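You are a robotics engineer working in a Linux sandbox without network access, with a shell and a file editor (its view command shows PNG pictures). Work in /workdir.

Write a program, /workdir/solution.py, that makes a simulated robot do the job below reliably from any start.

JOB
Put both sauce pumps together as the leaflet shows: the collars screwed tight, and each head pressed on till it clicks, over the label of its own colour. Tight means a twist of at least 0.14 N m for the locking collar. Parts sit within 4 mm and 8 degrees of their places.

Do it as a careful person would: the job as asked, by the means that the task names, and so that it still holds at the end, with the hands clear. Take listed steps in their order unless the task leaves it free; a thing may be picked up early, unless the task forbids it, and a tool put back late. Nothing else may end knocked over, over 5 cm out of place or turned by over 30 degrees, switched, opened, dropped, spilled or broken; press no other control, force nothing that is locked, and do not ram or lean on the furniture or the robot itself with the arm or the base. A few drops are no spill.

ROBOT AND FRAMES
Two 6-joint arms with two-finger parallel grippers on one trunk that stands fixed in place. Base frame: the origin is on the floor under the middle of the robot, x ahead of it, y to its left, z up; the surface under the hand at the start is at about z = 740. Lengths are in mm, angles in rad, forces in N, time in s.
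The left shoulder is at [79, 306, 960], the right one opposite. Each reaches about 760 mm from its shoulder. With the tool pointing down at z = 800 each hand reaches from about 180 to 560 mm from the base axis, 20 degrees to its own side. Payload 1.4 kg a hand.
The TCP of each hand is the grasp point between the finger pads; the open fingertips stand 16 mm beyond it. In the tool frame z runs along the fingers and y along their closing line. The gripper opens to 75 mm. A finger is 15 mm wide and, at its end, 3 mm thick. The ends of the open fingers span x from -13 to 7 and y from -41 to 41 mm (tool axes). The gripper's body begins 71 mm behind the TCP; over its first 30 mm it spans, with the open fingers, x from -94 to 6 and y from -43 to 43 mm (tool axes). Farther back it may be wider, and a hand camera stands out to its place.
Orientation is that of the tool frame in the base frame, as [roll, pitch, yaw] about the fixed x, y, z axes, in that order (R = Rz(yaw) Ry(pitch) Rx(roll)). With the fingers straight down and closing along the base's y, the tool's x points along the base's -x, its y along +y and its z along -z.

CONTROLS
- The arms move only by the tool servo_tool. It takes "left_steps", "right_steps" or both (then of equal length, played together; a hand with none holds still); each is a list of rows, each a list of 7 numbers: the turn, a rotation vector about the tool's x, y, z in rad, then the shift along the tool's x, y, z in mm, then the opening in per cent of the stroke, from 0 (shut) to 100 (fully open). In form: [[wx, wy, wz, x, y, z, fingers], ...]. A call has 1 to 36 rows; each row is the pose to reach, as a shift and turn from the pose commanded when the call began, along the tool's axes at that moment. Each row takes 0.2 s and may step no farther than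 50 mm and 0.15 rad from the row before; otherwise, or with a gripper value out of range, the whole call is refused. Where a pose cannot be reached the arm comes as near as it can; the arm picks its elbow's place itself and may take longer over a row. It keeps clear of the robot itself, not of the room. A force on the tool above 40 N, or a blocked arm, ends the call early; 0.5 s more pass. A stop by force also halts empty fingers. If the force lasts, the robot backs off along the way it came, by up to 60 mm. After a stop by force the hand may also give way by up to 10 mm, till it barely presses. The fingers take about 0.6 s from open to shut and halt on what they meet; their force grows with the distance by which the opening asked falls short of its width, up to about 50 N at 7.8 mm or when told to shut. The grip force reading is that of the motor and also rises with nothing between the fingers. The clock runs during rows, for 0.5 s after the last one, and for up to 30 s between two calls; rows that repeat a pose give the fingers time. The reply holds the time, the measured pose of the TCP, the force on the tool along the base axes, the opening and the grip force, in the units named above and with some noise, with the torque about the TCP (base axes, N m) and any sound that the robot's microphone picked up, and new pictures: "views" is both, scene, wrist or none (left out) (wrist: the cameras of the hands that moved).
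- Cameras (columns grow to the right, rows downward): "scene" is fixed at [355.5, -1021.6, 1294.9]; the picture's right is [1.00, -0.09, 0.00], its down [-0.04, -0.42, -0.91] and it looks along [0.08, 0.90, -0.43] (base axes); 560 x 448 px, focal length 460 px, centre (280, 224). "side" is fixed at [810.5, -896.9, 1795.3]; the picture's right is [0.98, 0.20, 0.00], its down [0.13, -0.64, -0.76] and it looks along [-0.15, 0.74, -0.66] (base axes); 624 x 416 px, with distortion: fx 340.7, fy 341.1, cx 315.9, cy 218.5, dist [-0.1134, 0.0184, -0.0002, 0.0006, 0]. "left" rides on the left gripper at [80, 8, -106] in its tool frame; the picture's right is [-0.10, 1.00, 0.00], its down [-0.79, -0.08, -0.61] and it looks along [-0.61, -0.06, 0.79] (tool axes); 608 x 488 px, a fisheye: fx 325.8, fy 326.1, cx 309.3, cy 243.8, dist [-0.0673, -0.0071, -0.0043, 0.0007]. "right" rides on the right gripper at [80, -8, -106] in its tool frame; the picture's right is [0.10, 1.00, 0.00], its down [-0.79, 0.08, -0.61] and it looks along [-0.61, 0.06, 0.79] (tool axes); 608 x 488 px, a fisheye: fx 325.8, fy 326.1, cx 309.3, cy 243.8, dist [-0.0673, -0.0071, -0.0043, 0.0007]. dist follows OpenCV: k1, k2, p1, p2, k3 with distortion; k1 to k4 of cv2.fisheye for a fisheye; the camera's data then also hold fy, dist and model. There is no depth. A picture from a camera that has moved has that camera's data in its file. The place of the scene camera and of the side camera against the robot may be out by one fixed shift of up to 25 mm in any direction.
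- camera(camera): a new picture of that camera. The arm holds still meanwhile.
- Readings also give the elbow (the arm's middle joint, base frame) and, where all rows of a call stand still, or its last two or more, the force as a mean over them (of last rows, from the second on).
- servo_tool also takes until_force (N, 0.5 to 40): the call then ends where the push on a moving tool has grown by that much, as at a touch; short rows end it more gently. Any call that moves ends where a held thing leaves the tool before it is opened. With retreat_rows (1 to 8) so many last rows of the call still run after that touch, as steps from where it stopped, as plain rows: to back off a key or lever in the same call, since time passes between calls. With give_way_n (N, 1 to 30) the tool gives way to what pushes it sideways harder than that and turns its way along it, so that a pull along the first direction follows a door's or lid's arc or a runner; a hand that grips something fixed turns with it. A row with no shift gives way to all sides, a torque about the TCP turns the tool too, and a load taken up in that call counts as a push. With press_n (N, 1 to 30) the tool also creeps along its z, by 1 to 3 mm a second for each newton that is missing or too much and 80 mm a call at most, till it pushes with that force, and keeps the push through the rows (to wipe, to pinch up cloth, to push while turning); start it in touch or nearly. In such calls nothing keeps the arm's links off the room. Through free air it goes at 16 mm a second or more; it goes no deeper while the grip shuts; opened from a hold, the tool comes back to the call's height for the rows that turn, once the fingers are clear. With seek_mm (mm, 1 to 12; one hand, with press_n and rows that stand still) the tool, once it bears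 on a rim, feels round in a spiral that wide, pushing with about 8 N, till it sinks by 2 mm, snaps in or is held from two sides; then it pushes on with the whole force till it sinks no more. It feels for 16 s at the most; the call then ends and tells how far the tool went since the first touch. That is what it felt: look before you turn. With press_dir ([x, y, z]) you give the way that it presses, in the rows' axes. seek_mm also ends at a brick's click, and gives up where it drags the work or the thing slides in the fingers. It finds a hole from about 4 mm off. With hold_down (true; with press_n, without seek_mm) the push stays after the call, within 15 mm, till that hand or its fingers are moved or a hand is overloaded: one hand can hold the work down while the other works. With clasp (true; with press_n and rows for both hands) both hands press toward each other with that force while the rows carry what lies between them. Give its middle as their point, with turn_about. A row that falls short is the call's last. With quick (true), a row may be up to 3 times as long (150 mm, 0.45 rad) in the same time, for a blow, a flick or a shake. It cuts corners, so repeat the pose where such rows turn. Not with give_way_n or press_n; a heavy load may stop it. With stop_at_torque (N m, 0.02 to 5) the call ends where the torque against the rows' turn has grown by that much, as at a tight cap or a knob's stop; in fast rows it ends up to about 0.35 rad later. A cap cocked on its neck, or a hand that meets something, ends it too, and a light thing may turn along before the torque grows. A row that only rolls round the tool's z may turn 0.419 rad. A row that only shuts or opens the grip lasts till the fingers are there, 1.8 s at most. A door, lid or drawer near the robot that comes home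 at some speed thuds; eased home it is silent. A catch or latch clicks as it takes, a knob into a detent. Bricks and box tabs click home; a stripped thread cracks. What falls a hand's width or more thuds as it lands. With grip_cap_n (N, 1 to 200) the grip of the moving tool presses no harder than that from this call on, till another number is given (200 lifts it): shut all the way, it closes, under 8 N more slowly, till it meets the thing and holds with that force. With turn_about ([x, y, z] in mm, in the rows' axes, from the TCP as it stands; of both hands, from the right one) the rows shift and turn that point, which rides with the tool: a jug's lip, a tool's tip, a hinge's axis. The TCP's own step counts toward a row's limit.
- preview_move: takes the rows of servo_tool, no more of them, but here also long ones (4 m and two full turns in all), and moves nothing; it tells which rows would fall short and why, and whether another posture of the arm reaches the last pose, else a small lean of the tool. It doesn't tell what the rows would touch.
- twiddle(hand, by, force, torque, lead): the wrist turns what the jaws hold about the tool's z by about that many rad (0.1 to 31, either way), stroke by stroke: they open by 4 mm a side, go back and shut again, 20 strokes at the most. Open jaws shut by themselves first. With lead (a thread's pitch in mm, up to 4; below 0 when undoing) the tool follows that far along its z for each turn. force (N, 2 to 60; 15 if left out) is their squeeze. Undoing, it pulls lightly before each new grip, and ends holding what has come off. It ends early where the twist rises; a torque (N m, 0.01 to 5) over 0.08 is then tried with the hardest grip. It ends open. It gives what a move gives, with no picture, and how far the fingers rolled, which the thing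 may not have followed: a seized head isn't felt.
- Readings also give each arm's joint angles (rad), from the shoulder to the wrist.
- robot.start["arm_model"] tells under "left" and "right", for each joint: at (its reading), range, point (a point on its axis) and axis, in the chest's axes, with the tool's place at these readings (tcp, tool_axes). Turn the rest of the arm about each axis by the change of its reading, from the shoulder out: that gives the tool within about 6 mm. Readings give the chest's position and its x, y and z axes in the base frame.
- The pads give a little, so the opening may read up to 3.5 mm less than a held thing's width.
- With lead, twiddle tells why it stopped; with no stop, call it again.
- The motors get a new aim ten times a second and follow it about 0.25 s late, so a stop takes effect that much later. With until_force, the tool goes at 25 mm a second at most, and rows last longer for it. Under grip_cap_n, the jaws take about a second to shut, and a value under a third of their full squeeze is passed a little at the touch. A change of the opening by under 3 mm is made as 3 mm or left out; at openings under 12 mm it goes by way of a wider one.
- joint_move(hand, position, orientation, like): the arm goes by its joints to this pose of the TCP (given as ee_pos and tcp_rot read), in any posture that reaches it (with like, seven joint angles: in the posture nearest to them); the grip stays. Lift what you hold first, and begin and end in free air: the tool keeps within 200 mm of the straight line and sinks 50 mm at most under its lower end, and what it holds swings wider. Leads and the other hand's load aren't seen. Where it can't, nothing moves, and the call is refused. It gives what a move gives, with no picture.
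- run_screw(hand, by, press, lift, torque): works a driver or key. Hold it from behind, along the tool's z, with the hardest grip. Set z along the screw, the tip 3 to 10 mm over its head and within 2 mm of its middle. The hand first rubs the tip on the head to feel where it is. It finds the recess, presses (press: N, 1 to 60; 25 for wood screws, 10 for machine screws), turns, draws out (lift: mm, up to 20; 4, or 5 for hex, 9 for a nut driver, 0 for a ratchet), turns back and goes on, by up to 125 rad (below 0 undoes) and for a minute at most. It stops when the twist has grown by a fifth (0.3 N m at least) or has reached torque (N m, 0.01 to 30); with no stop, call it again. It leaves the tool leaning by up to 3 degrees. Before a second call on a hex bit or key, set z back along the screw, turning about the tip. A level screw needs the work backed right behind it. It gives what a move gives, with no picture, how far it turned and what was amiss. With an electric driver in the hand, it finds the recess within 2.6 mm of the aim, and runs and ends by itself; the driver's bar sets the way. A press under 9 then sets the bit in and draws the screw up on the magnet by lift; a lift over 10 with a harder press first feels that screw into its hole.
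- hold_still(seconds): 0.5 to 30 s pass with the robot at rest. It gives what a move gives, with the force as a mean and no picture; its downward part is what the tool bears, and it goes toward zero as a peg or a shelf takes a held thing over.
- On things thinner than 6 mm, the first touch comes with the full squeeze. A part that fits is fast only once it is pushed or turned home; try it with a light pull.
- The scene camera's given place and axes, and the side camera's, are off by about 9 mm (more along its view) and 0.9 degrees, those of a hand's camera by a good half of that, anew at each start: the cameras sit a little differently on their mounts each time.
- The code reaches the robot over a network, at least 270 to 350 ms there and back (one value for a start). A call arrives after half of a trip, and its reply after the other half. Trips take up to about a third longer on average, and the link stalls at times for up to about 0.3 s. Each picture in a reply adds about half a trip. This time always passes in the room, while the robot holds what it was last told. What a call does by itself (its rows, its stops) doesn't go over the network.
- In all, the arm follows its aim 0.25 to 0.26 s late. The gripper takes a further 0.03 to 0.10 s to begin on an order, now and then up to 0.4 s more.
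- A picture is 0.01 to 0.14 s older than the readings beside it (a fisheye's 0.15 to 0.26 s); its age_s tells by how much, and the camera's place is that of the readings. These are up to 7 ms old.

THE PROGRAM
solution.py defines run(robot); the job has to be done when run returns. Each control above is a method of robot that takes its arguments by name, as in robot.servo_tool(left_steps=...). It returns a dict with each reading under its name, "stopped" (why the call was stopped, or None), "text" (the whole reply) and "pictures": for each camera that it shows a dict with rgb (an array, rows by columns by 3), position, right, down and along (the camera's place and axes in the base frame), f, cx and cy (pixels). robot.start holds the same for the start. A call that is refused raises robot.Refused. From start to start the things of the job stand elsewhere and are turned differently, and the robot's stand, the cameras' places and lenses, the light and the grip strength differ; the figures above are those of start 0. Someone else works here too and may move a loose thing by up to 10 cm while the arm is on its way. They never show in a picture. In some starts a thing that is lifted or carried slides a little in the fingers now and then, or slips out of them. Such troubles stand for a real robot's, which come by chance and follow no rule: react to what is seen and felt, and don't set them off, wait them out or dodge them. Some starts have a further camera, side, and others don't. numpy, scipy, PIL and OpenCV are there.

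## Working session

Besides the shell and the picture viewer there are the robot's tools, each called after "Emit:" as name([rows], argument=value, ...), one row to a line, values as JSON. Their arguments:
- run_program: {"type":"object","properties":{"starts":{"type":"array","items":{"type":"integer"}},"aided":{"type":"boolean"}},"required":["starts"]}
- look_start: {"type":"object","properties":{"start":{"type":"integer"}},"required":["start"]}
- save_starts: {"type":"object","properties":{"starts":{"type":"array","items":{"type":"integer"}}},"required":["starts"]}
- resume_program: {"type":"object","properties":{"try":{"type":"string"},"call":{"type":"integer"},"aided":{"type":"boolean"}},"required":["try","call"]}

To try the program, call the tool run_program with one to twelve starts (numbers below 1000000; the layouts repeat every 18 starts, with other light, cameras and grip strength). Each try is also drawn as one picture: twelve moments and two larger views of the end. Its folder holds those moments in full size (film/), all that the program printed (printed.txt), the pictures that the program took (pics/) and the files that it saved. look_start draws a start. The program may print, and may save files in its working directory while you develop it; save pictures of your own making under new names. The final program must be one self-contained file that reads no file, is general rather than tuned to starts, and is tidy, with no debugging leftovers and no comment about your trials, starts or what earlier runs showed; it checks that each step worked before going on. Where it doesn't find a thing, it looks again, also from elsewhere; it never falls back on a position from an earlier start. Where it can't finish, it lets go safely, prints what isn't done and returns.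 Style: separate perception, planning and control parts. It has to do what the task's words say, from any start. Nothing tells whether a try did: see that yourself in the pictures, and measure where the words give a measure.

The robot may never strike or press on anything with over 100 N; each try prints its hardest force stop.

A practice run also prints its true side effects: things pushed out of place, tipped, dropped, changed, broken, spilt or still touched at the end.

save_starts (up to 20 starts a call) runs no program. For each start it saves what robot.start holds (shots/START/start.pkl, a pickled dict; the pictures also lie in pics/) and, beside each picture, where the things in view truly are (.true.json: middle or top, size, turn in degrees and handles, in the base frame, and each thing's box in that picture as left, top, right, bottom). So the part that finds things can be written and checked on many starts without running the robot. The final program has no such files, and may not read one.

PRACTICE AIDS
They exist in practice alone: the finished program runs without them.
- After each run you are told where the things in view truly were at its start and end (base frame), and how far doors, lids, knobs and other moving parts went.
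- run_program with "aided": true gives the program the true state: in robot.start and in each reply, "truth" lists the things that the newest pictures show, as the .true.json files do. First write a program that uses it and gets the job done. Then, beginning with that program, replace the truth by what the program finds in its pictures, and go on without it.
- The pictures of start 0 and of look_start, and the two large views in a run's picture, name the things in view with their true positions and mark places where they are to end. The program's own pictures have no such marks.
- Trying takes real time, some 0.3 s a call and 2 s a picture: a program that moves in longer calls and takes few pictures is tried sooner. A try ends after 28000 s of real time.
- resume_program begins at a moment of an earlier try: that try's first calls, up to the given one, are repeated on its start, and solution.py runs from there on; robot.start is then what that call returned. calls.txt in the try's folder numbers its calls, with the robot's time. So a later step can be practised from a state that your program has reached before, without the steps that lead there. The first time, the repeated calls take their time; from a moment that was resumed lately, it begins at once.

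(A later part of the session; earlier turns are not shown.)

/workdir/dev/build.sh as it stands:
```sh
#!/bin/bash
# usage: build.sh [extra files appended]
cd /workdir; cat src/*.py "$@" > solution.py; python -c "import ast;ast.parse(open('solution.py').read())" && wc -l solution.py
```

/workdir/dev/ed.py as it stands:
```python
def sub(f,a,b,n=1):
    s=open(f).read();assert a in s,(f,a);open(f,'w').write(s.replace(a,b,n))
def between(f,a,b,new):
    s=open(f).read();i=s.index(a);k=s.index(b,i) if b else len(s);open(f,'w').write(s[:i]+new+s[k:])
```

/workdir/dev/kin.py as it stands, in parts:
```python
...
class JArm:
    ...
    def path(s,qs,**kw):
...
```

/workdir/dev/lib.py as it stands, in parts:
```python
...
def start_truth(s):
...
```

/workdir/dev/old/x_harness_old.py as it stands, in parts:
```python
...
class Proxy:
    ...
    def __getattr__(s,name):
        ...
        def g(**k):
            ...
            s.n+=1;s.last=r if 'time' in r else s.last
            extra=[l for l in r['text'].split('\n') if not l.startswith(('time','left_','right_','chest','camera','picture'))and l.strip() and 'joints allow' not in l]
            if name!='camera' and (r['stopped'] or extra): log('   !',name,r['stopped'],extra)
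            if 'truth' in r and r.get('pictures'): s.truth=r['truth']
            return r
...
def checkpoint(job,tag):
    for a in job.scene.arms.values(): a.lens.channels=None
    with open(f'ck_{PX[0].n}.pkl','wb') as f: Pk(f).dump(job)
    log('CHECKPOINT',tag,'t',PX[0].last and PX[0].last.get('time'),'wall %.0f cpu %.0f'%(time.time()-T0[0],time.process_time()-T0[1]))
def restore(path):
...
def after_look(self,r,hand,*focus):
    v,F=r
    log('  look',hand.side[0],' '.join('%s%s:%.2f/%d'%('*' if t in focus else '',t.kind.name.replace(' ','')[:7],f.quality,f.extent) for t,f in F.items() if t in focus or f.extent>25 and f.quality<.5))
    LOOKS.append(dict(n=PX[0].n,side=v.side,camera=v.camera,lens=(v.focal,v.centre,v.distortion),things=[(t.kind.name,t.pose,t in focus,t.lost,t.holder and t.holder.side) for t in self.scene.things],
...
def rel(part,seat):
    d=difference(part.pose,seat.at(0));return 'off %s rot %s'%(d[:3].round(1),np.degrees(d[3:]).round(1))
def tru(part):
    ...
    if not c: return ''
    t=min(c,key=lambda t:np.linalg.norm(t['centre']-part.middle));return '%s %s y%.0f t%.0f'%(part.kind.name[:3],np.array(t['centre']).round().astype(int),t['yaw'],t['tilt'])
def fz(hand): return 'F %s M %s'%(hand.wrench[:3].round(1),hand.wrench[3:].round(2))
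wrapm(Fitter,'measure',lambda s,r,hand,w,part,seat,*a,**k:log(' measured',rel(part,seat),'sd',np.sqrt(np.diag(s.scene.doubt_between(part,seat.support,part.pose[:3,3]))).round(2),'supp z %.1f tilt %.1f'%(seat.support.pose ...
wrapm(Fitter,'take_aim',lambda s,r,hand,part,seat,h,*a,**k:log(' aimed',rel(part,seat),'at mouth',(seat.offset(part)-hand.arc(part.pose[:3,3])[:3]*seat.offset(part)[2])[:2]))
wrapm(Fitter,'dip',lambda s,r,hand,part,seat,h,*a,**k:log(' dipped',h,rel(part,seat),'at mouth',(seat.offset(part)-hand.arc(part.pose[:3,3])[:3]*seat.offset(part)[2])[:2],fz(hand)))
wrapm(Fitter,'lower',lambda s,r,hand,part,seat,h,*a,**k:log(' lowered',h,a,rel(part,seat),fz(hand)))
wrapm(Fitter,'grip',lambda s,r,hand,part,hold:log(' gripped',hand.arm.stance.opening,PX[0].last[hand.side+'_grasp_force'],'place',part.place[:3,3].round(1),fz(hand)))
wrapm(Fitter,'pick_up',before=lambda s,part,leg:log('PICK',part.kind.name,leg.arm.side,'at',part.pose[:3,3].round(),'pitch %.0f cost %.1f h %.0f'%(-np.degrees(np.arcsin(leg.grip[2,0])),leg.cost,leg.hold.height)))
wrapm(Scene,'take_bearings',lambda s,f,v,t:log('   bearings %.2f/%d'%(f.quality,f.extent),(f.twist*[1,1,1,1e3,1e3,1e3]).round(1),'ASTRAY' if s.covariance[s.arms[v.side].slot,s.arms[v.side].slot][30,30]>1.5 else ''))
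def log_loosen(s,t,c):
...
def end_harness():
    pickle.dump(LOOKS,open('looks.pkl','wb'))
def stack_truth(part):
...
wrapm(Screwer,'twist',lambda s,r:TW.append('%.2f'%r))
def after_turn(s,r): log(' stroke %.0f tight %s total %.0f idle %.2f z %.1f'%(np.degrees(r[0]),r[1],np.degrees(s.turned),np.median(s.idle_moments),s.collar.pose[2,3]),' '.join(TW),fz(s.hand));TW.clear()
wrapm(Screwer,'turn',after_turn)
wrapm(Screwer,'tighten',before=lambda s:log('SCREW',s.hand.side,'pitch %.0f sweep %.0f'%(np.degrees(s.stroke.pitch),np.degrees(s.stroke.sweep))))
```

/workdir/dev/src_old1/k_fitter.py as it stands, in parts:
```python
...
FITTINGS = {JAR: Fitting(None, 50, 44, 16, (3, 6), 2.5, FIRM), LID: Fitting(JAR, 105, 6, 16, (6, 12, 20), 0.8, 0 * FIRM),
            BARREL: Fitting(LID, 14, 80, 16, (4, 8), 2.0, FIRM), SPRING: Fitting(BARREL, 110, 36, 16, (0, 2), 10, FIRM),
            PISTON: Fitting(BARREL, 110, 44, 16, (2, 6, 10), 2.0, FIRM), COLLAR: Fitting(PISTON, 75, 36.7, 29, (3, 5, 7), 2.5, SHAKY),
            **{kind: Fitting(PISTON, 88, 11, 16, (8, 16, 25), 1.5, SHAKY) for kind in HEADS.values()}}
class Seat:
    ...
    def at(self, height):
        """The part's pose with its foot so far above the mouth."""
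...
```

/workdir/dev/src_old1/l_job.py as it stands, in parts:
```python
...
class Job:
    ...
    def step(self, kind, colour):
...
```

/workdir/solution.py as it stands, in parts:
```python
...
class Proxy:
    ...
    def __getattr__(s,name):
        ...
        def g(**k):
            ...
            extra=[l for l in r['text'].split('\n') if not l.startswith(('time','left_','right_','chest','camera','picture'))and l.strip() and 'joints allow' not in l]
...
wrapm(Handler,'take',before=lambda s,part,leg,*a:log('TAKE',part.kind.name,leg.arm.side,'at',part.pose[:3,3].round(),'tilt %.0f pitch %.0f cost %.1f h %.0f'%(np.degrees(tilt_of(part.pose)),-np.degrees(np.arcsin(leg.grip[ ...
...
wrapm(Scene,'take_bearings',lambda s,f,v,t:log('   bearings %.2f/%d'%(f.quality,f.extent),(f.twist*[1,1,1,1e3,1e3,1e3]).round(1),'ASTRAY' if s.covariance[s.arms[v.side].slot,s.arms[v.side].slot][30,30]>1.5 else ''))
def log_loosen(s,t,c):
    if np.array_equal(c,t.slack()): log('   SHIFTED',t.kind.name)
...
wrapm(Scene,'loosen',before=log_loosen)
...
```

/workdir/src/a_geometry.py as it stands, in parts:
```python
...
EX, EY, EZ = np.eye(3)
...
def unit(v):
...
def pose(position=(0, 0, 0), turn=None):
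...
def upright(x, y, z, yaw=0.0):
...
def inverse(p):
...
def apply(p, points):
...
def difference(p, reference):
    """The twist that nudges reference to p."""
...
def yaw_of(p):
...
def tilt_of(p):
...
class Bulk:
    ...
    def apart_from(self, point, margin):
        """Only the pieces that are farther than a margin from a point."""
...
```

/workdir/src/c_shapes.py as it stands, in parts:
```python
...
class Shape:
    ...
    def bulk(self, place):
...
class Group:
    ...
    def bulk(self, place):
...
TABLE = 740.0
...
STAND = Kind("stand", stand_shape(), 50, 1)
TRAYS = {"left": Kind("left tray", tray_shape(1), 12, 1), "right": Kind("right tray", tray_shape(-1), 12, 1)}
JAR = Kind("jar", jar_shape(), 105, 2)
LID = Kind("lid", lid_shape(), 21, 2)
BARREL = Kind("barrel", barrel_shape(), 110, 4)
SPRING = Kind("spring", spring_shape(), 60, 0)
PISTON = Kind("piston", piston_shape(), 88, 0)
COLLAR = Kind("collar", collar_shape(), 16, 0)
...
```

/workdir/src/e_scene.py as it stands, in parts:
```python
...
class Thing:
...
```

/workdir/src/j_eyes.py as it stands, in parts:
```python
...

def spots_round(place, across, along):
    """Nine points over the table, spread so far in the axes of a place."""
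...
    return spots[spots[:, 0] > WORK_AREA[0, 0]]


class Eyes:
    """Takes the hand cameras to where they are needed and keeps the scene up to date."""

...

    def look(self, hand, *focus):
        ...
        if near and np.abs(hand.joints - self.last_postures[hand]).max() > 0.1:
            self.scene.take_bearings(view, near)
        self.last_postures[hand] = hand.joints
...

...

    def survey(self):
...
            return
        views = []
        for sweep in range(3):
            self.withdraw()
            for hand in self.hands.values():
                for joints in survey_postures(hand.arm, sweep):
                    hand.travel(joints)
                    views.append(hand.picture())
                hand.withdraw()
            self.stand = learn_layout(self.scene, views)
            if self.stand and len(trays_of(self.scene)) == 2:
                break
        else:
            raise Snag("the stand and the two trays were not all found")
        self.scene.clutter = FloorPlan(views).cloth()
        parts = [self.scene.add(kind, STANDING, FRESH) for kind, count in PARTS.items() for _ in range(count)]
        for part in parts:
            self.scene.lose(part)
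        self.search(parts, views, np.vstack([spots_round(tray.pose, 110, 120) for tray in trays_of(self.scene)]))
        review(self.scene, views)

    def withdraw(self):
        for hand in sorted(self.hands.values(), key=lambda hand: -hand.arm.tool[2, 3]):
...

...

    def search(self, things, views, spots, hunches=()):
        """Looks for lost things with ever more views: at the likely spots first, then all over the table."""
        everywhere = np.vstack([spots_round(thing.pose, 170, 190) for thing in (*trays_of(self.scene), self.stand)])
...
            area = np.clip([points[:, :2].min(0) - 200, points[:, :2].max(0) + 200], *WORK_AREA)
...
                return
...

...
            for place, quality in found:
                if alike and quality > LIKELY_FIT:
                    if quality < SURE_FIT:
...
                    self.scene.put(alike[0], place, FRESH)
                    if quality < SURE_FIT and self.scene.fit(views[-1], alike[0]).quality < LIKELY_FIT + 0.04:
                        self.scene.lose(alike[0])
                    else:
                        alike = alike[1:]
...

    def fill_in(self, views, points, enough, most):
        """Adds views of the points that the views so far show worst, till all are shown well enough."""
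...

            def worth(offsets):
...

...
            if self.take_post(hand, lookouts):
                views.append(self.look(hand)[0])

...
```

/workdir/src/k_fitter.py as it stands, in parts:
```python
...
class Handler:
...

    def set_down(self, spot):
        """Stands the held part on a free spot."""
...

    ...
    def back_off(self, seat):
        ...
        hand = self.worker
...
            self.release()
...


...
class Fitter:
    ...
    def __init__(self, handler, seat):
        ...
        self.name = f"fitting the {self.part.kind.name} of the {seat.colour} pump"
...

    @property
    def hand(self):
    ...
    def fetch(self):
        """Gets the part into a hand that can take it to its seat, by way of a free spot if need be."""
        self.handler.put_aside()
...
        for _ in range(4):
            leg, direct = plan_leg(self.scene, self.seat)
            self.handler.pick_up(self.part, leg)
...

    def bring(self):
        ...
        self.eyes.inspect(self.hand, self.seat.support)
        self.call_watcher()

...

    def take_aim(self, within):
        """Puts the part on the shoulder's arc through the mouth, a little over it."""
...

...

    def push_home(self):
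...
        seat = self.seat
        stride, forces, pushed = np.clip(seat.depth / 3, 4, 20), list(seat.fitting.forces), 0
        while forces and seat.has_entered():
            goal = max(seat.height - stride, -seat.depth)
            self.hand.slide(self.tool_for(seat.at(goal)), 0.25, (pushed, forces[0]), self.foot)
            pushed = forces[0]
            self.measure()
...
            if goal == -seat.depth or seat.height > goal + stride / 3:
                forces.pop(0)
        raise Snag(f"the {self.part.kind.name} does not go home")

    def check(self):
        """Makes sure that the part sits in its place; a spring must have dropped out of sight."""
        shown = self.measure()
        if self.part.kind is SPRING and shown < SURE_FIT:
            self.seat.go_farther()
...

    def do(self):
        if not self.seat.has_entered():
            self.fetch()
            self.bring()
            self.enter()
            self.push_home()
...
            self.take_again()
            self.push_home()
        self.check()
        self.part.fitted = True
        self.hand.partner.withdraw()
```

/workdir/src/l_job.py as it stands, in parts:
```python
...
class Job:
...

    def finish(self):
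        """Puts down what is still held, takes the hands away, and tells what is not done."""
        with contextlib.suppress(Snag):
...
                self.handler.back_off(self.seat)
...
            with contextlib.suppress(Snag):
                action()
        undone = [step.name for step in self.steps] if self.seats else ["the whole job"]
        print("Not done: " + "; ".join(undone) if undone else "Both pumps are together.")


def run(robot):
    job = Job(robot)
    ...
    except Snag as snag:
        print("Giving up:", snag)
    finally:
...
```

```bash
cd /workdir; python - <<'EOF'
import sys; sys.path.insert(0,'dev')
from ed import *
f='src/k_fitter.py'
sub(f,'''        self.watcher = None

''','''        self.watcher, self.clicks_before = None, 0

''')
sub(f,'''        self.handler.put_aside()
        for _ in range(4):
''','''        self.handler.put_aside()
        self.clicks_before = self.hand.clicks
        for _ in range(4):
''')
between(f,'    def push_home(self):','    def check(self):','''    def is_home(self):
        """A head has to click; the other parts have to be deep enough."""
        if self.seat.fitting is HEAD_FITTING:
            return self.hand.clicks > self.clicks_before
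        return self.seat.height < self.seat.fitting.short - self.seat.depth

    def push_home(self):
        """Takes the part down stride by stride, harder each time that it falls short."""
        seat = self.seat
        stride, forces, pushed = np.clip(seat.depth / 3, 4, 20), list(seat.fitting.forces), 0
        while forces and seat.has_entered():
            goal = max(seat.height - stride, -seat.depth)
            self.hand.slide(self.tool_for(seat.at(goal)), 0.25, (pushed, forces[0]), self.foot)
            pushed = forces[0]
            self.measure()
            if self.is_home():
                return self.handler.let_go(seat.stack)
            if goal == -seat.depth or seat.height > goal + stride / 3:
                forces.pop(0)
        raise Snag(f"the {self.part.kind.name} does not go home")

''')
sub(f,'shown < LIKELY_FIT','shown < SURE_FIT')
between(f,'    def do(self):\n        if not self.seat.has_entered()',None,'''    def do(self):
        if not self.seat.has_entered():
            self.fetch()
            self.bring()
            self.enter()
            self.push_home()
        elif self.part.kind is not SPRING:
            self.take_again()
            self.push_home()
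        self.check()
        self.part.fitted = True
        self.hand.partner.withdraw()
''')
sub(f,'''        if hand.load and seat.has_entered():''','''        if hand.load and seat and seat.has_entered():''')
f='src/j_eyes.py'
between(f,'def spots_round','class Eyes','''def spots_round(place, across, along):
    """Nine points over the table, spread so far in the axes of a place."""
    spots = [(x * across, y * along, 60) for x in (-1, 0, 1) for y in (-1, 0, 1)]
    spots = apply(upright(*place[:2, 3], TABLE, yaw_of(place)), spots)
    return spots[spots[:, 0] > WORK_AREA[0, 0]]


''')
between(f,'    def survey(self):','    def withdraw(self):','''    def survey(self):
        """Finds the stand, the trays, the cloth and all parts, unless they are known."""
        if any(thing.kind in PARTS for thing in self.scene.things):
            return
        views = []
        for sweep in range(3):
            self.withdraw()
            for hand in self.hands.values():
                for joints in survey_postures(hand.arm, sweep):
                    hand.travel(joints)
                    views.append(hand.picture())
                hand.withdraw()
            self.stand = learn_layout(self.scene, views)
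            if self.stand and len(trays_of(self.scene)) == 2:
                break
        else:
            raise Snag("the stand and the two trays were not all found")
        self.scene.clutter = FloorPlan(views).cloth()
        parts = [self.scene.add(kind, STANDING, FRESH) for kind, count in PARTS.items() for _ in range(count)]
        for part in parts:
            self.scene.lose(part)
        self.search(parts, views, np.vstack([spots_round(tray.pose, 110, 120) for tray in trays_of(self.scene)]))
        review(self.scene, views)

''')
between(f,'    def search(self','    def fill_in(self','''    def search(self, things, views, spots, hunches=()):
        """Looks for lost things with ever more views: at the likely spots first, then all over the table."""
        everywhere = np.vstack([spots_round(thing.pose, 170, 190) for thing in (*trays_of(self.scene), self.stand)])
        for points, enough, most in ((spots, 1.0, 5), (spots, 2.2, 5), (everywhere, 1.0, 10), (everywhere, 2.5, 10)):
            self.fill_in(views, points, enough, most)
            area = np.clip([points[:, :2].min(0) - 200, points[:, :2].max(0) + 200], *WORK_AREA)
            for kind in dict.fromkeys(thing.kind for thing in things):
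                self.take_finds([thing for thing in things if thing.lost and thing.kind is kind], views, area, hunches)
            things = [thing for thing in things if thing.lost]
            if not things:
                return
        raise Snag(f"the {things[0].kind.name} was not found")

    def take_finds(self, alike, views, area, hunches):
        """Gives lost things of one kind the places that fit, upright ones first; doubtful ones get a near look."""
        kind = alike[0].kind
        for rests in ([STANDING], TOPPLED.get(kind, [])):
            found = find_places(self.scene, FloorPlan(views, area), kind, len(alike), rests, hunches) if alike else []
            for place, quality in found:
                if alike and quality > LIKELY_FIT:
                    if quality < SURE_FIT:
                        self.fill_in(views, [apply(place, EZ * kind.height / 2)], np.inf, 1)
                    self.scene.put(alike[0], place, FRESH)
                    if quality < SURE_FIT and self.scene.fit(views[-1], alike[0]).quality < LIKELY_FIT + 0.04:
                        self.scene.lose(alike[0])
                    else:
                        alike = alike[1:]
            hunches = ()

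''')
between(f,'            lookouts = Space(self.scene, hand.arm).lookouts(\n','            if self.take_post(hand, lookouts):','''
            def worth(offsets):
                return worth_of_sight(1.3 * offsets) * (1.3 - (unit(offsets) @ earlier.T).max(1))

            cover = self.scene.bulk().apart_from(point, 15)
            lookouts = Space(self.scene, hand.arm).lookouts(point, hand.opening, worth, 3, cover, 200)
''')
f='src/l_job.py'
between(f,'    def finish(self):','def run(robot)','''    def finish(self):
        """Puts down what is still held, takes the hands away, and tells what is not done."""
        with contextlib.suppress(Snag):
            if self.steps:
                self.handler.back_off(self.seat)
        for action in (self.handler.put_aside, self.eyes.withdraw) * 2:
            with contextlib.suppress(Snag):
                action()
        undone = [step.name for step in self.steps] if self.seats else ["the whole job"]
        print("Not done: " + "; ".join(undone) if undone else "Both pumps are together.")


''')
EOF
cp dev/x_harness.py dev/old/x_harness_old.py
cat > dev/x_harness.py <<'EOF'

# ---------------- dev harness ----------------
import pickle, io, os, time, traceback, glob, builtins
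np.set_printoptions(precision=2,suppress=True,linewidth=200)
ALLK={k.name:k for k in (STAND,*TRAYS.values(),JAR,LID,BARREL,SPRING,PISTON,COLLAR,*HEADS.values())}
class Proxy:
    def __init__(s,robot,n=0): s.robot=robot;s.n=n;s.start=robot.start;s.Refused=robot.Refused;s.last=None;s.truth=[]
    def __getattr__(s,name):
        f=getattr(s.robot,name)
        def g(**k):
            try: r=f(**k)
            except s.Refused as e:
                log('REFUSED',name,e);raise
            s.n+=1;s.last=r if 'time' in r else s.last
            extra=[l for l in r['text'].split('\n') if not l.startswith(('time','left_','right_','chest','camera','picture'))and l.strip() and 'joints allow' not in l]
            if name!='camera' and (r['stopped'] or extra): log('   !',name,r['stopped'],extra,r['left_grip_width'],r['right_grip_width'])
            if 'truth' in r and r.get('pictures'): s.truth=r['truth']['things'] if isinstance(r['truth'],dict) else r['truth']
            return r
        return g
T0=(time.time(),time.process_time());PX=[None];LOGF=[None];JOB=[None]
def log(*a):
    if LOGF[0] is None: LOGF[0]=open('log.txt','w')
    builtins.print('%4d'%(PX[0].n if PX[0] else 0),*[round(x,2) if isinstance(x,float) else x for x in a],file=LOGF[0],flush=True)
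def print(*a):
    log('>>>',*a)
    if a[0]=='Snag:':
        tb=traceback.extract_tb(a[1].__traceback__);log('    at',' > '.join(f.name for f in tb if f.name not in('g','persist')))
        log('    truth',all_truth());checkpoint(JOB[0],'snag')
    if a[0]!='Done:': builtins.print(PX[0].n,*a)
class Pk(pickle.Pickler):
    def persistent_id(s,o):
        if isinstance(o,Proxy): return ('robot',0)
        if isinstance(o,Kind): return ('kind',o.name)
        if isinstance(o,type) and globals().get(o.__name__) is o and o.__module__==Scene.__module__: return ('cls',o.__name__)
class Upk(pickle.Unpickler):
    def persistent_load(s,p): return PX[0] if p[0]=='robot' else ALLK[p[1]] if p[0]=='kind' else globals()[p[1]]
def checkpoint(job,tag):
    for a in job.scene.arms.values(): a.lens.channels=None;a.lens.rgb=np.zeros((*a.lens.rgb.shape[:2],0),np.uint8)
    with open(f'ck_{PX[0].n}.pkl','wb') as f: Pk(f).dump(job)
    log('CHECKPOINT',tag,'t',PX[0].last and PX[0].last.get('time'),'wall %.0f cpu %.0f'%(time.time()-T0[0],time.process_time()-T0[1]))
def restore(path):
    PX[0].n=int(path.split('_')[-1][:-4]);job=Upk(open(path,'rb')).load()
    for s in job.seats: s.fitting=FITTINGS[s.part.kind]
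    return job
def wrapm(cls,name,after=None,before=None):
    f=getattr(cls,name)
    def g(self,*a,**k):
        if before: before(self,*a,**k)
        r=f(self,*a,**k)
        if after: after(self,r,*a,**k)
        return r
    setattr(cls,name,g)
LOOKS=[]
def keep_look(scene,v,focus=()):
    LOOKS.append(dict(n=PX[0].n,side=v.side,camera=v.camera,lens=(v.focal,v.centre,v.distortion),things=[(t.kind.name,t.pose,t in focus,t.lost,t.holder and t.holder.side) for t in scene.things],
        tools={s:(a.tool,a.stance.opening) for s,a in scene.arms.items()},truth=PX[0].truth))
def after_look(self,r,hand,*focus):
    v,F=r
    log('  look',hand.side[0],' '.join('%s%s:%.2f/%d'%('*' if t in focus else '',t.kind.name.replace(' ','')[:7],f.quality,f.extent) for t,f in F.items() if t in focus or f.extent>20 and f.quality<.5 and 'tray' not in t.kind.name))
    keep_look(self.scene,v,focus)
wrapm(Eyes,'look',after_look)
def rel(seat):
    d=difference(seat.part.pose,seat.at(0));return 'off %s rot %s'%(d[:3].round(1),np.degrees(d[3:]).round(1))
def fmt(t): return '%s %s y%.0f t%.0f'%(t['name'].split()[-1][:3],np.array(t['centre']).round().astype(int),t.get('yaw',0),t.get('tilt',0))
def tru(part):
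    c=[t for t in PX[0].truth if part.kind.name.split()[-1] in t['name'] and 'centre' in t]
    return fmt(min(c,key=lambda t:np.linalg.norm(t['centre']-part.middle))) if c else ''
def all_truth(): return ' '.join(fmt(t) for t in PX[0].truth if 'centre' in t)
def fz(hand): return 'F %s M %s'%(hand.wrench[:3].round(1),hand.wrench[3:].round(2))
def at_mouth(s): return (difference(s.part.pose,s.seat.at(0))[:3]-s.hand.arc(s.part.pose[:3,3])[:3]*s.seat.height)[:2]
wrapm(Fitter,'measure',lambda s,r,*a,**k:log(' measured',rel(s.seat),'q %.2f'%r,'sd',np.sqrt(np.diag(s.scene.doubt_between(s.part,s.seat.support,s.part.pose[:3,3]))).round(2),'st %.1f'%np.degrees(tilt_of(s.seat.support.pose)),'|',tru(s.part),tru(s.seat.support)))
wrapm(Fitter,'take_aim',lambda s,r,*a,**k:log(' aimed',rel(s.seat),'at mouth',at_mouth(s)))
wrapm(Fitter,'call_watcher',lambda s,r:s.watcher or log('NO WATCHER'))
def cur(): return JOB[0].steps[0]
wrapm(Hand,'dip',lambda s,r,*a:log(' dipped',rel(cur().seat),'at mouth',at_mouth(cur()),fz(s)))
def after_slide(s,r,target,pace=.4,force=None,point=None):
    if force is not None and JOB[0].steps and isinstance(cur(),Fitter): log(' lowered',force,rel(cur().seat),fz(s))
wrapm(Hand,'slide',after_slide)
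wrapm(Handler,'grip',lambda s,r,part,hold,t:log(' gripped',s.worker.arm.stance.opening,PX[0].last[s.worker.side+'_grasp_force'],'place',part.place[:3,3].round(1),fz(s.worker)))
wrapm(Handler,'take',before=lambda s,part,leg,*a:log('TAKE',part.kind.name,leg.arm.side,'at',part.pose[:3,3].round(),'tilt %.0f pitch %.0f cost %.1f h %.0f'%(np.degrees(tilt_of(part.pose)),-np.degrees(np.arcsin(leg.grip[2,0])),leg.cost,leg.hold.height)))
wrapm(Handler,'set_down',before=lambda s,spot:log('SET DOWN',spot[:3,3].round()))
wrapm(Scene,'take_bearings',lambda s,f,v,t:log('   bearings %.2f/%d'%(f.quality,f.extent),(f.twist*[1,1,1,1e3,1e3,1e3]).round(1),'ASTRAY' if s.covariance[s.arms[v.side].slot,s.arms[v.side].slot][30,30]>1.5 else ''))
def log_loosen(s,t,c):
    if np.array_equal(c,t.slack()): log('   SHIFTED',t.kind.name)
    if np.array_equal(c,9*t.slack()): log('   SHIFTED FAR',t.kind.name)
wrapm(Scene,'loosen',before=log_loosen)
_find_places=find_places
def find_places(scene,plan,kind,count,rests,hunches):
    r=_find_places(scene,plan,kind,count,rests,hunches)
    log('  finds',kind.name,len(plan.views),'views',' '.join('%s/t%.0f:%.2f'%(p[:3,3].round().astype(int),np.degrees(tilt_of(p)),q) for p,q in r[:count+1]));return r
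wrapm(Job,'persist',before=lambda s,a:checkpoint(s,s.steps[0].name if s.steps else 'start'))
def start_harness(robot,ck=None):
    PX[0]=Proxy(robot)
    JOB[0]=restore(ck) if ck else Job(PX[0])
    return JOB[0]
def end_harness():
    pickle.dump(LOOKS,open('looks.pkl','wb'))
TW=[]
wrapm(Screwer,'twist',lambda s,r:TW.append('%.2f'%r))
def after_turn(s,r): log(' stroke %.0f tight %s total %.0f idle %.2f z %.1f'%(np.degrees(r),s.tight,np.degrees(s.turned),np.median(s.idle_moments),s.seat.height),' '.join(TW),fz(s.hand));TW.clear()
wrapm(Screwer,'turn',after_turn)
wrapm(Screwer,'check',before=lambda s:log('SCREWED',s.hand.side,'pitch %.0f sweep %.0f'%(np.degrees(s.stroke.pitch),np.degrees(s.stroke.sweep)),rel(s.seat),tru(s.collar)))
def run_dev(robot,ck=None,recover=False):
    job=start_harness(robot,ck)
    try:
        try:
            if not job.seats: job.prepare()
            if recover:
                try: job.recover()
                except Snag as snag: print('Snag:',snag)
            job.work()
        except Snag as snag: print('Giving up:',snag)
        except Exception: log(traceback.format_exc());checkpoint(job,'crash');builtins.print(traceback.format_exc()[-600:])
        job.finish()
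    except Exception: log(traceback.format_exc())
    checkpoint(job,'end');end_harness()
EOF
cat > dev/x_a.py <<'EOF'
def run(robot): run_dev(robot)
EOF
dev/build.sh dev/x_harness.py dev/x_a.py
cat > dev/t34.py <<'EOF'
# offline smoke test of the planners
exec(open('/workdir/dev/lib2.py').read())
for s in map(int,sys.argv[1:]):
    d=pickle.load(open(f'shots/{s}/start.pkl','rb'));sc=Scene(d)
    for k,p in start_truth(s): sc.add(k,p,spread(1,.3,.003,.01))
    stand=sc.things[0];t0=time.time();o=[]
    for seat in plan_seats(sc,stand):
        part=seat.part
        try:
            leg,direct=plan_leg(sc,seat)
            o.append('%s%s%d:%.0f'%('' if direct else '*',leg.arm.side[0],round(np.degrees(np.arcsin(leg.grip[2,0])*-1)),leg.cost))
            p0=part.place;part.place=inverse(leg.grip);part.holder=leg.arm
            try: plan_parking(sc,part,leg.hold)
            except Snag: o[-1]+='!park'
            part.holder=None
        except Snag as e: o.append('NONE')
        part.place=seat.at(-seat.depth*.6)
        assert seat.has_entered()
        try: plan_push(sc,seat)
        except Snag: o[-1]+='!push'
        if part.kind is COLLAR: plan_stroke(sc,seat)
        seat.go_farther();part.place=seat.home;assert seat.holds();seat.bind(sc)
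    print(s,' '.join(o),round(time.time()-t0))
EOF
export OMP_NUM_THREADS=1 OPENBLAS_NUM_THREADS=1; (python dev/t34.py 0 1 2 3 4 5 6 7 8 > /tmp/a.txt 2>&1 &); timeout 550 python dev/t34.py 9 10 11 12 13 14 15 16 17; sleep 15; cat /tmp/a.txt
```

```text
2699 solution.py
9 r40:3 l40:3 r30:3 l10:1 r30:2 l30:2 r30:2 l20:1 r30:2 l10:1 l20:1 l10:1 r-30:5 l10:1 2
10 *r20:1 l30:2 r30:4 l10:1 r30:3 l30:2 r30:2 l20:1 r30:3 l20:1 r30:2 l20:1 r40:3 l-20:2 3
11 l10:1 r20:1 l0:1 r10:3 l20:1 r20:2 l10:1 r20:1 l20:1 r20:1 l10:1 r20:1 r-40:7 l10:1 2
12 r20:1 l20:1 r10:1 l0:0 r20:2 l10:1 r20:1 l10:1 r20:2 l10:1 l10:1 l10:1 l0:2 l0:1 2
13 r10:1 l10:1 r10:4 l0:1 r20:1 l20:1 r10:1 l10:1 r20:1 l10:1 r10:1 l10:1 r10:1 l-10:1 3
14 r10:1 l10:1 r0:3 l0:1 r10:1 l10:1 r10:1 l10:1 r10:1 l10:1 r10:1 l10:1 r10:2 l0:1 3
15 l10:1 r0:1 l10:1 r0:1 l20:1 r10:1 l10:1 r10:1 l20:1 r10:1 l10:1 r10:1 r-20:2 l10:1 3
16 l30:2 r10:1 l10:1 r10:3 l30:2 r20:1 l20:1 r20:1 l20:1 r20:1 l10:1 r20:1 l40:3 l10:1 2
17 r10:1 l10:1 r20:1 l0:1 r20:1 l20:1 r10:1 l10:1 r10:1 l10:1 r10:1 l10:1 r-10:1 l0:2 3
0 l10:1 r10:1 l0:1 r10:1 l10:1 r20:1 l10:1 r10:1 l10:1 r20:1 l10:1 r10:1 r0:4 l-20:2 3
1 l20:2 r30:2 l0:1 r30:2 l20:1 r40:3 l10:1 r40:3 l10:1 r40:3 l10:1 r40:3 r30:3 l20:2 2
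2 *r10:1 l20:1 r30:5 l10:1 r40:3 l20:2 r30:3 l20:1 r40:3 l20:1 l30:2 l20:1 l30:2 l-20:2 3
3 l50:4 l50:5 l10:1 l40:3 l30:2 r50:4 l20:1 l30:2 l20:1 l30:2 l10:1 l20:1 l0:2 l10:1 3
4 r10:1 l10:1 r10:1 l0:1 r20:1 l10:1 r20:1 l10:1 r20:1 l10:1 r20:1 l10:1 r20:3 l10:1 2
5 l10:1 r40:3 l0:1 *r20:2 l20:1 r40:4 l10:1 l30:2 l10:1 l40:3 l10:1 l20:1 r40:3 l20:1 4
6 l10:1 r0:1 l0:1 r0:1 l10:1 r10:1 l10:1 r10:1 l10:1 r10:1 l10:1 r10:1 r20:2 l10:1 3
7 r30:2 l10:1 l30:5 l0:1 r30:3 l10:1 l10:1 l10:1 l20:1 l10:1 l10:1 l10:1 l10:1 l0:1 2
8 l10:1 r10:1 l0:1 r0:2 l20:1 r20:1 l10:1 r20:1 l20:1 r20:1 l10:1 r20:1 r-30:3 l10:1 3
```

Emit:
run_program(starts=[0,1,2,3], aided=true)

```text
start 0: the program ran to its end; ended at 2418 s after 930 calls; force stops 0; side effects: none; picture: runs/036_start0/film.png
truly, at the start (base frame, mm): sauce pump stand middle [361.0, -27.0, 765.0], turned -18.0 degrees; sauce jar middle [498.0, 384.0, 796.0], turned -98.0 degrees; jar lid middle [350.0, 403.0, 754.0], turned -98.0 degrees; pump barrel middle [502.0, 300.0, 799.0], turned -98.0 degrees; pump spring middle [453.0, 233.0, 774.0], turned -98.0 degrees; pump piston middle [408.0, 313.0, 788.0], turned -98.0 degrees; sauce jar middle [506.0, -378.0, 796.0], turned 88.0 degrees; jar lid middle [336.0, -351.0, 754.0], turned 16.0 degrees; pump barrel middle [299.0, -495.0, 795.0], turned 175.0 degrees; pump spring middle [463.0, -240.0, 774.0], turned -90.0 degrees; pump piston middle [408.0, -313.0, 788.0], turned -90.0 degrees; locking collar middle [364.0, 250.0, 752.0], turned -8.0 degrees; yellow pump head middle [384.0, -502.0, 754.0], turned 60.0 degrees; locking collar middle [373.0, -245.0, 752.0], turned 0.0 degrees; red pump head middle [295.0, 310.0, 758.0], turned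 -98.0 degrees; left sauce pump tray middle [405.0, 326.0, 749.0], turned -98.0 degrees
truly, at the end (base frame, mm): sauce pump stand middle [361.0, -27.0, 765.0], turned -18.0 degrees; sauce jar middle [311.0, -11.0, 798.0], turned 160.0 degrees; jar lid middle [311.0, -11.0, 855.0], turned 158.0 degrees; pump barrel middle [312.0, -11.0, 834.0], turned -111.0 degrees; pump piston middle [313.0, -11.0, 889.0], turned -157.0 degrees; sauce jar middle [410.0, -44.0, 798.0], turned 160.0 degrees; jar lid middle [410.0, -44.0, 855.0], turned 158.0 degrees; pump barrel middle [411.0, -44.0, 834.0], turned -111.0 degrees; pump spring middle [411.0, -44.0, 815.0], turned -65.0 degrees; pump piston middle [411.0, -44.0, 889.0], turned -51.0 degrees; locking collar middle [312.0, -11.0, 885.0], turned -96.0 degrees; yellow pump head middle [306.0, -32.0, 935.0], turned -18.0 degrees; locking collar middle [411.0, -44.0, 885.0], turned -23.0 degrees; red pump head middle [404.0, -65.0, 935.0], turned -19.0 degrees; right sauce pump tray middle [403.0, -325.0, 749.0], turned -90.0 degrees; left sauce pump tray middle [405.0, 325.0, 749.0], turned -98.0 degrees
163 Snag: the lid does not go home
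930 Both pumps are together.

start 1: the program ran to its end; ended at 2442 s after 949 calls; force stops 0; side effects: none; picture: runs/036_start1/film.png
truly, at the start (base frame, mm): sauce pump stand middle [428.0, 91.0, 765.0], turned -24.0 degrees; sauce jar middle [564.0, 483.0, 796.0], turned -93.0 degrees; jar lid middle [414.0, 490.0, 754.0], turned -93.0 degrees; pump barrel middle [575.0, 400.0, 799.0], turned -93.0 degrees; pump spring middle [531.0, 329.0, 774.0], turned -93.0 degrees; pump piston middle [480.0, 405.0, 788.0], turned -93.0 degrees; sauce jar middle [532.0, -351.0, 796.0], turned -93.0 degrees; jar lid middle [382.0, -344.0, 754.0], turned -93.0 degrees; pump barrel middle [517.0, -266.0, 799.0], turned -170.0 degrees; pump spring middle [514.0, -195.0, 774.0], turned -93.0 degrees; pump piston middle [456.0, -265.0, 788.0], turned -93.0 degrees; locking collar middle [441.0, 338.0, 752.0], turned -3.0 degrees; yellow pump head middle [423.0, -419.0, 754.0], turned 137.0 degrees; locking collar middle [424.0, -195.0, 752.0], turned -3.0 degrees; red pump head middle [367.0, 392.0, 758.0], turned -93.0 degrees; left sauce pump tray middle [475.0, 417.0, 749.0], turned -93.0 degrees
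truly, at the end (base frame, mm): sauce pump stand middle [428.0, 91.0, 765.0], turned -24.0 degrees; sauce jar middle [381.0, 113.0, 798.0], turned 154.0 degrees; jar lid middle [381.0, 113.0, 855.0], turned 152.0 degrees; pump barrel middle [381.0, 114.0, 834.0], turned -116.0 degrees; pump piston middle [381.0, 114.0, 889.0], turned -135.0 degrees; sauce jar middle [476.0, 69.0, 798.0], turned -26.0 degrees; jar lid middle [476.0, 69.0, 855.0], turned -28.0 degrees; pump barrel middle [477.0, 69.0, 834.0], turned -116.0 degrees; pump piston middle [476.0, 69.0, 889.0], turned -42.0 degrees; locking collar middle [381.0, 114.0, 885.0], turned -120.0 degrees; yellow pump head middle [372.0, 93.0, 935.0], turned -24.0 degrees; locking collar middle [477.0, 69.0, 885.0], turned -12.0 degrees; red pump head middle [467.0, 49.0, 935.0], turned -25.0 degrees; left sauce pump tray middle [475.0, 417.0, 749.0], turned -93.0 degrees; right sauce pump tray middle [450.0, -277.0, 749.0], turned -93.0 degrees; red staff t-shirt middle [488.0, -587.0, 784.0], its own corners (two of the hem, then the upper outer ends) [[479.0, -493.0, 744.0], [507.0, -597.0, 742.0], [358.0, -506.0, 752.0], [547.0, -517.0, 741.0]], the middle of its top edge [455.0, -698.0, 745.0], 12% lying open
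949 Both pumps are together.

start 2: the program ran to its end; ended at 2496 s after 959 calls; force stops 0; side effects: none; picture: runs/036_start2/film.png
truly, at the start (base frame, mm): sauce pump stand middle [482.0, 136.0, 765.0], turned 41.0 degrees; sauce jar middle [535.0, 492.0, 796.0], turned -87.0 degrees; jar lid middle [385.0, 484.0, 754.0], turned -87.0 degrees; pump barrel middle [554.0, 411.0, 799.0], turned -87.0 degrees; pump spring middle [517.0, 336.0, 774.0], turned -87.0 degrees; pump piston middle [459.0, 406.0, 788.0], turned -87.0 degrees; sauce jar middle [516.0, -297.0, 796.0], turned 89.0 degrees; jar lid middle [428.0, -391.0, 750.0], turned -92.0 degrees; pump barrel middle [376.0, -312.0, 799.0], turned -113.0 degrees; pump spring middle [528.0, -144.0, 774.0], turned -91.0 degrees; pump piston middle [471.0, -216.0, 788.0], turned -91.0 degrees; locking collar middle [427.0, 336.0, 752.0], turned 3.0 degrees; yellow pump head middle [358.0, -214.0, 758.0], turned 32.0 degrees; locking collar middle [438.0, -147.0, 752.0], turned -1.0 degrees; red pump head middle [348.0, 382.0, 758.0], turned -87.0 degrees; right sauce pump tray middle [466.0, -227.0, 749.0], turned -91.0 degrees
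truly, at the end (base frame, mm): sauce pump stand middle [482.0, 136.0, 765.0], turned 41.0 degrees; sauce jar middle [522.0, 170.0, 798.0], turned -141.0 degrees; jar lid middle [522.0, 170.0, 855.0], turned -143.0 degrees; pump barrel middle [522.0, 169.0, 834.0], turned -142.0 degrees; pump spring middle [521.0, 170.0, 815.0], turned -113.0 degrees; pump piston middle [522.0, 169.0, 889.0], turned -127.0 degrees; sauce jar middle [443.0, 102.0, 798.0], turned -141.0 degrees; jar lid middle [443.0, 102.0, 855.0], turned 38.0 degrees; pump barrel middle [445.0, 102.0, 834.0], turned -52.0 degrees; pump spring middle [445.0, 102.0, 815.0], turned -75.0 degrees; pump piston middle [445.0, 102.0, 889.0], turned -83.0 degrees; locking collar middle [522.0, 169.0, 885.0], turned -113.0 degrees; yellow pump head middle [460.0, 86.0, 935.0], turned 42.0 degrees; locking collar middle [445.0, 102.0, 885.0], turned 42.0 degrees; red pump head middle [537.0, 152.0, 935.0], turned 41.0 degrees; left sauce pump tray middle [453.0, 418.0, 749.0], turned -87.0 degrees
205 Snag: the lid is not where it was
959 Both pumps are together.

start 3: the program ran to its end; ended at 3036 s after 1106 calls; force stops 0; side effects: none; picture: runs/036_start3/film.png
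truly, at the start (base frame, mm): sauce pump stand middle [473.0, 201.0, 765.0], turned -114.0 degrees; sauce jar middle [566.0, 638.0, 796.0], turned -95.0 degrees; jar lid middle [416.0, 651.0, 754.0], turned -95.0 degrees; pump barrel middle [574.0, 555.0, 799.0], turned -95.0 degrees; pump spring middle [528.0, 486.0, 774.0], turned -95.0 degrees; pump piston middle [479.0, 564.0, 788.0], turned -95.0 degrees; sauce jar middle [544.0, -171.0, 796.0], turned -122.0 degrees; jar lid middle [424.0, -188.0, 754.0], turned 68.0 degrees; pump barrel middle [489.0, -294.0, 795.0], turned -146.0 degrees; pump spring middle [513.0, -40.0, 774.0], turned -90.0 degrees; pump piston middle [458.0, -113.0, 788.0], turned -90.0 degrees; locking collar middle [439.0, 499.0, 752.0], turned -5.0 degrees; yellow pump head middle [340.0, -66.0, 758.0], turned 129.0 degrees; locking collar middle [423.0, -45.0, 752.0], turned 0.0 degrees; red pump head middle [366.0, 555.0, 758.0], turned -95.0 degrees; red staff t-shirt middle [488.0, -437.0, 784.0], its own corners (two of the hem, then the upper outer ends) [[479.0, -343.0, 744.0], [507.0, -447.0, 742.0], [358.0, -356.0, 752.0], [547.0, -367.0, 741.0]], the middle of its top edge [455.0, -548.0, 745.0], 12% lying open
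truly, at the end (base frame, mm): sauce pump stand middle [474.0, 201.0, 765.0], turned -114.0 degrees; sauce jar middle [494.0, 249.0, 798.0], turned -115.0 degrees; jar lid middle [494.0, 249.0, 855.0], turned -117.0 degrees; pump barrel middle [494.0, 247.0, 834.0], turned -116.0 degrees; pump piston middle [494.0, 248.0, 889.0], turned -135.0 degrees; sauce jar middle [453.0, 153.0, 798.0], turned -116.0 degrees; jar lid middle [453.0, 153.0, 855.0], turned 63.0 degrees; pump barrel middle [453.0, 154.0, 834.0], turned -116.0 degrees; pump piston middle [453.0, 155.0, 889.0], turned -70.0 degrees; locking collar middle [494.0, 247.0, 885.0], turned -32.0 degrees; yellow pump head middle [473.0, 257.0, 935.0], turned -113.0 degrees; locking collar middle [453.0, 154.0, 885.0], turned 39.0 degrees; red pump head middle [433.0, 164.0, 935.0], turned -114.0 degrees; red staff t-shirt middle [488.0, -437.0, 784.0], its own corners (two of the hem, then the upper outer ends) [[479.0, -343.0, 744.0], [507.0, -447.0, 742.0], [358.0, -356.0, 752.0], [547.0, -367.0, 741.0]], the middle of its top edge [455.0, -548.0, 745.0], 12% lying open; left sauce pump tray middle [475.0, 576.0, 749.0], turned -95.0 degrees; right sauce pump tray middle [453.0, -126.0, 749.0], turned -90.0 degrees
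619 Snag: the collar is not where it was
992 Snag: the yellow head does not go in
1106 Both pumps are together.
```

View /workdir/runs/036_start0/film.png

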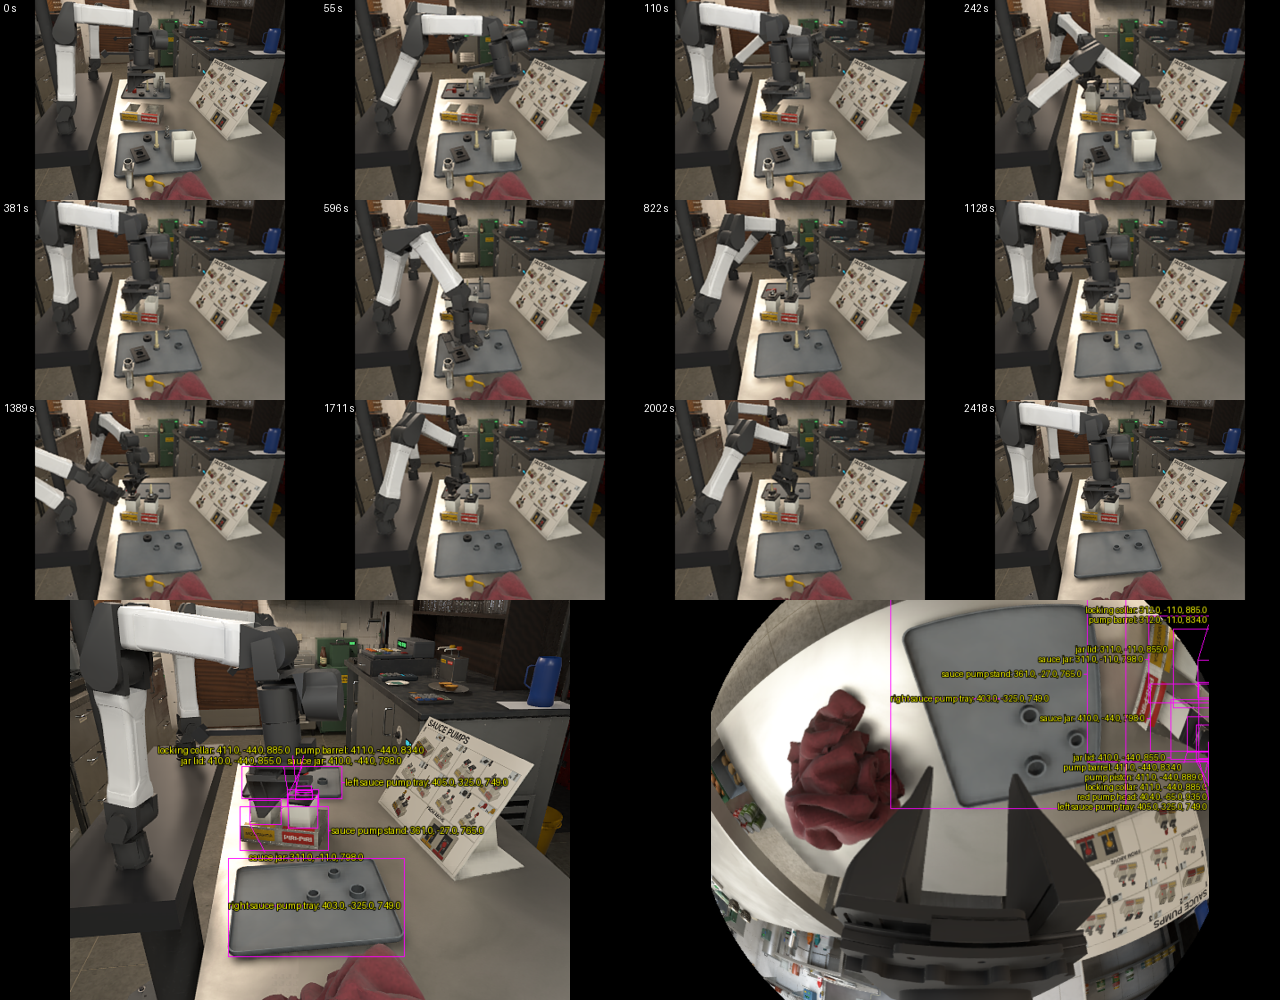

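```bash
cd /workdir; cp -r src dev/src_ok036; for s in 0 1 2 3; do echo "== $s"; grep "CHECKPOINT end" runs/036_start$s/log.txt; grep -c "" runs/036_start$s/log.txt; grep -n "SHIFTED\|ASTRAY\|NO WATCHER\|REFUSED\| ! \|Snag\|  at " runs/036_start$s/log.txt | cut -c1-170 | head -40; done
```

```text
== 0
 930 CHECKPOINT end t 2417.6 wall 4227 cpu 176
700
127: 162    SHIFTED lid
131: 163 >>> Snag: the lid does not go home
132: 163     at do > push_home
149: 187    SHIFTED FAR jar
201: 240    SHIFTED lid
240: 276    SHIFTED lid
643: 873    ! servo_tool None ['heard: snap'] 49.9 28.8
690: 922    ! servo_tool None ['heard: snap'] 29.0 41.6
== 1
 949 CHECKPOINT end t 2441.6 wall 4386 cpu 163
705
165: 211    SHIFTED FAR lid
212: 256    SHIFTED lid
253: 304    SHIFTED lid
258: 309    SHIFTED lid
260: 310    SHIFTED lid
610: 863    ! servo_tool None ['heard: snap'] 49.5 28.6
694: 940    ! servo_tool None ['heard: snap'] 28.9 41.7
== 2
 959 CHECKPOINT end t 2495.8 wall 4379 cpu 168
696
152: 205 >>> Snag: the lid is not where it was
153: 205     at do > fetch > pick_up > take > reach_for > inspect
229: 283    SHIFTED lid
231: 284    SHIFTED lid
238: 291    SHIFTED lid
541: 713    SHIFTED collar
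638: 903    ! servo_tool None ['heard: snap'] 28.8 23.9
641: 905    SHIFTED yellow head
685: 950    ! servo_tool None ['heard: snap'] 28.6 23.9
== 3
1106 CHECKPOINT end t 3035.6 wall 5828 cpu 169
1895
2:   1    ! servo_tool None ['head pan, tilt: [0.194, 0.976]'] 75.0 75.0
3:   2    ! servo_tool None ['head pan, tilt: [0.194, 0.976]'] 75.0 75.0
4:   3    ! servo_tool None ['head pan, tilt: [0.194, 0.976]'] 75.0 75.0
5:   4    ! servo_tool None ['head pan, tilt: [0.194, 0.976]'] 75.0 75.0
6:   5    ! servo_tool None ['head pan, tilt: [0.194, 0.976]'] 75.0 75.0
7:   6    ! servo_tool None ['head pan, tilt: [0.194, 0.976]'] 75.0 75.0
8:   7    ! servo_tool None ['head pan, tilt: [0.194, 0.976]'] 75.0 75.0
9:   8    ! servo_tool None ['head pan, tilt: [0.194, 0.976]'] 75.0 75.0
10:   9    ! servo_tool None ['head pan, tilt: [0.194, 0.976]'] 75.0 75.0
11:  10    ! servo_tool None ['head pan, tilt: [0.194, 0.976]'] 75.0 75.0
12:  11    ! servo_tool None ['head pan, tilt: [0.194, 0.976]'] 75.0 75.0
13:  12    ! servo_tool None ['head pan, tilt: [0.194, 0.976]'] 75.0 75.0
14:  13    ! servo_tool None ['head pan, tilt: [0.194, 0.976]'] 75.0 75.0
15:  14    ! servo_tool None ['head pan, tilt: [0.194, 0.976]'] 75.0 75.0
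16:  15    ! servo_tool None ['head pan, tilt: [0.194, 0.976]'] 75.0 75.0
17:  16    ! servo_tool None ['head pan, tilt: [0.194, 0.976]'] 75.0 75.0
18:  17    ! servo_tool None ['head pan, tilt: [0.194, 0.976]'] 75.0 75.0
19:  18    ! servo_tool None ['head pan, tilt: [0.194, 0.976]'] 75.0 75.0
20:  19    ! servo_tool None ['head pan, tilt: [0.194, 0.976]'] 75.0 75.0
21:  20    ! servo_tool None ['head pan, tilt: [0.194, 0.976]'] 75.0 75.0
22:  21    ! servo_tool None ['head pan, tilt: [0.194, 0.976]'] 75.0 75.0
23:  22    ! servo_tool None ['head pan, tilt: [0.194, 0.976]'] 75.0 75.0
24:  23    ! servo_tool None ['head pan, tilt: [0.194, 0.976]'] 75.0 75.0
25:  24    ! servo_tool None ['head pan, tilt: [0.194, 0.976]'] 75.0 75.0
26:  25    ! servo_tool None ['head pan, tilt: [0.194, 0.976]'] 75.0 75.0
27:  26    ! servo_tool None ['head pan, tilt: [0.194, 0.976]'] 75.0 75.0
28:  27    ! servo_tool None ['head pan, tilt: [0.194, 0.976]'] 75.0 75.0
29:  28    ! servo_tool None ['head pan, tilt: [0.194, 0.976]'] 75.0 75.0
30:  29    ! servo_tool None ['head pan, tilt: [0.194, 0.976]'] 75.0 75.0
31:  30    ! servo_tool None ['head pan, tilt: [0.194, 0.976]'] 75.0 75.0
32:  31    ! servo_tool None ['head pan, tilt: [0.194, 0.976]'] 75.0 75.0
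33:  32    ! servo_tool None ['head pan, tilt: [0.194, 0.976]'] 75.0 75.0
34:  33    ! servo_tool None ['head pan, tilt: [0.194, 0.976]'] 75.0 75.0
35:  34    ! servo_tool None ['head pan, tilt: [0.194, 0.976]'] 75.0 75.0
36:  35    ! servo_tool None ['head pan, tilt: [0.194, 0.976]'] 75.0 75.0
37:  36    ! servo_tool None ['head pan, tilt: [0.194, 0.976]'] 75.0 75.0
38:  37    ! servo_tool None ['head pan, tilt: [0.194, 0.976]'] 75.0 75.0
39:  38    ! servo_tool None ['head pan, tilt: [0.194, 0.976]'] 75.0 75.0
40:  39    ! servo_tool None ['head pan, tilt: [0.194, 0.976]'] 75.0 75.0
43:  40    ! servo_tool None ['head pan, tilt: [0.194, 0.976]'] 75.0 75.0
```

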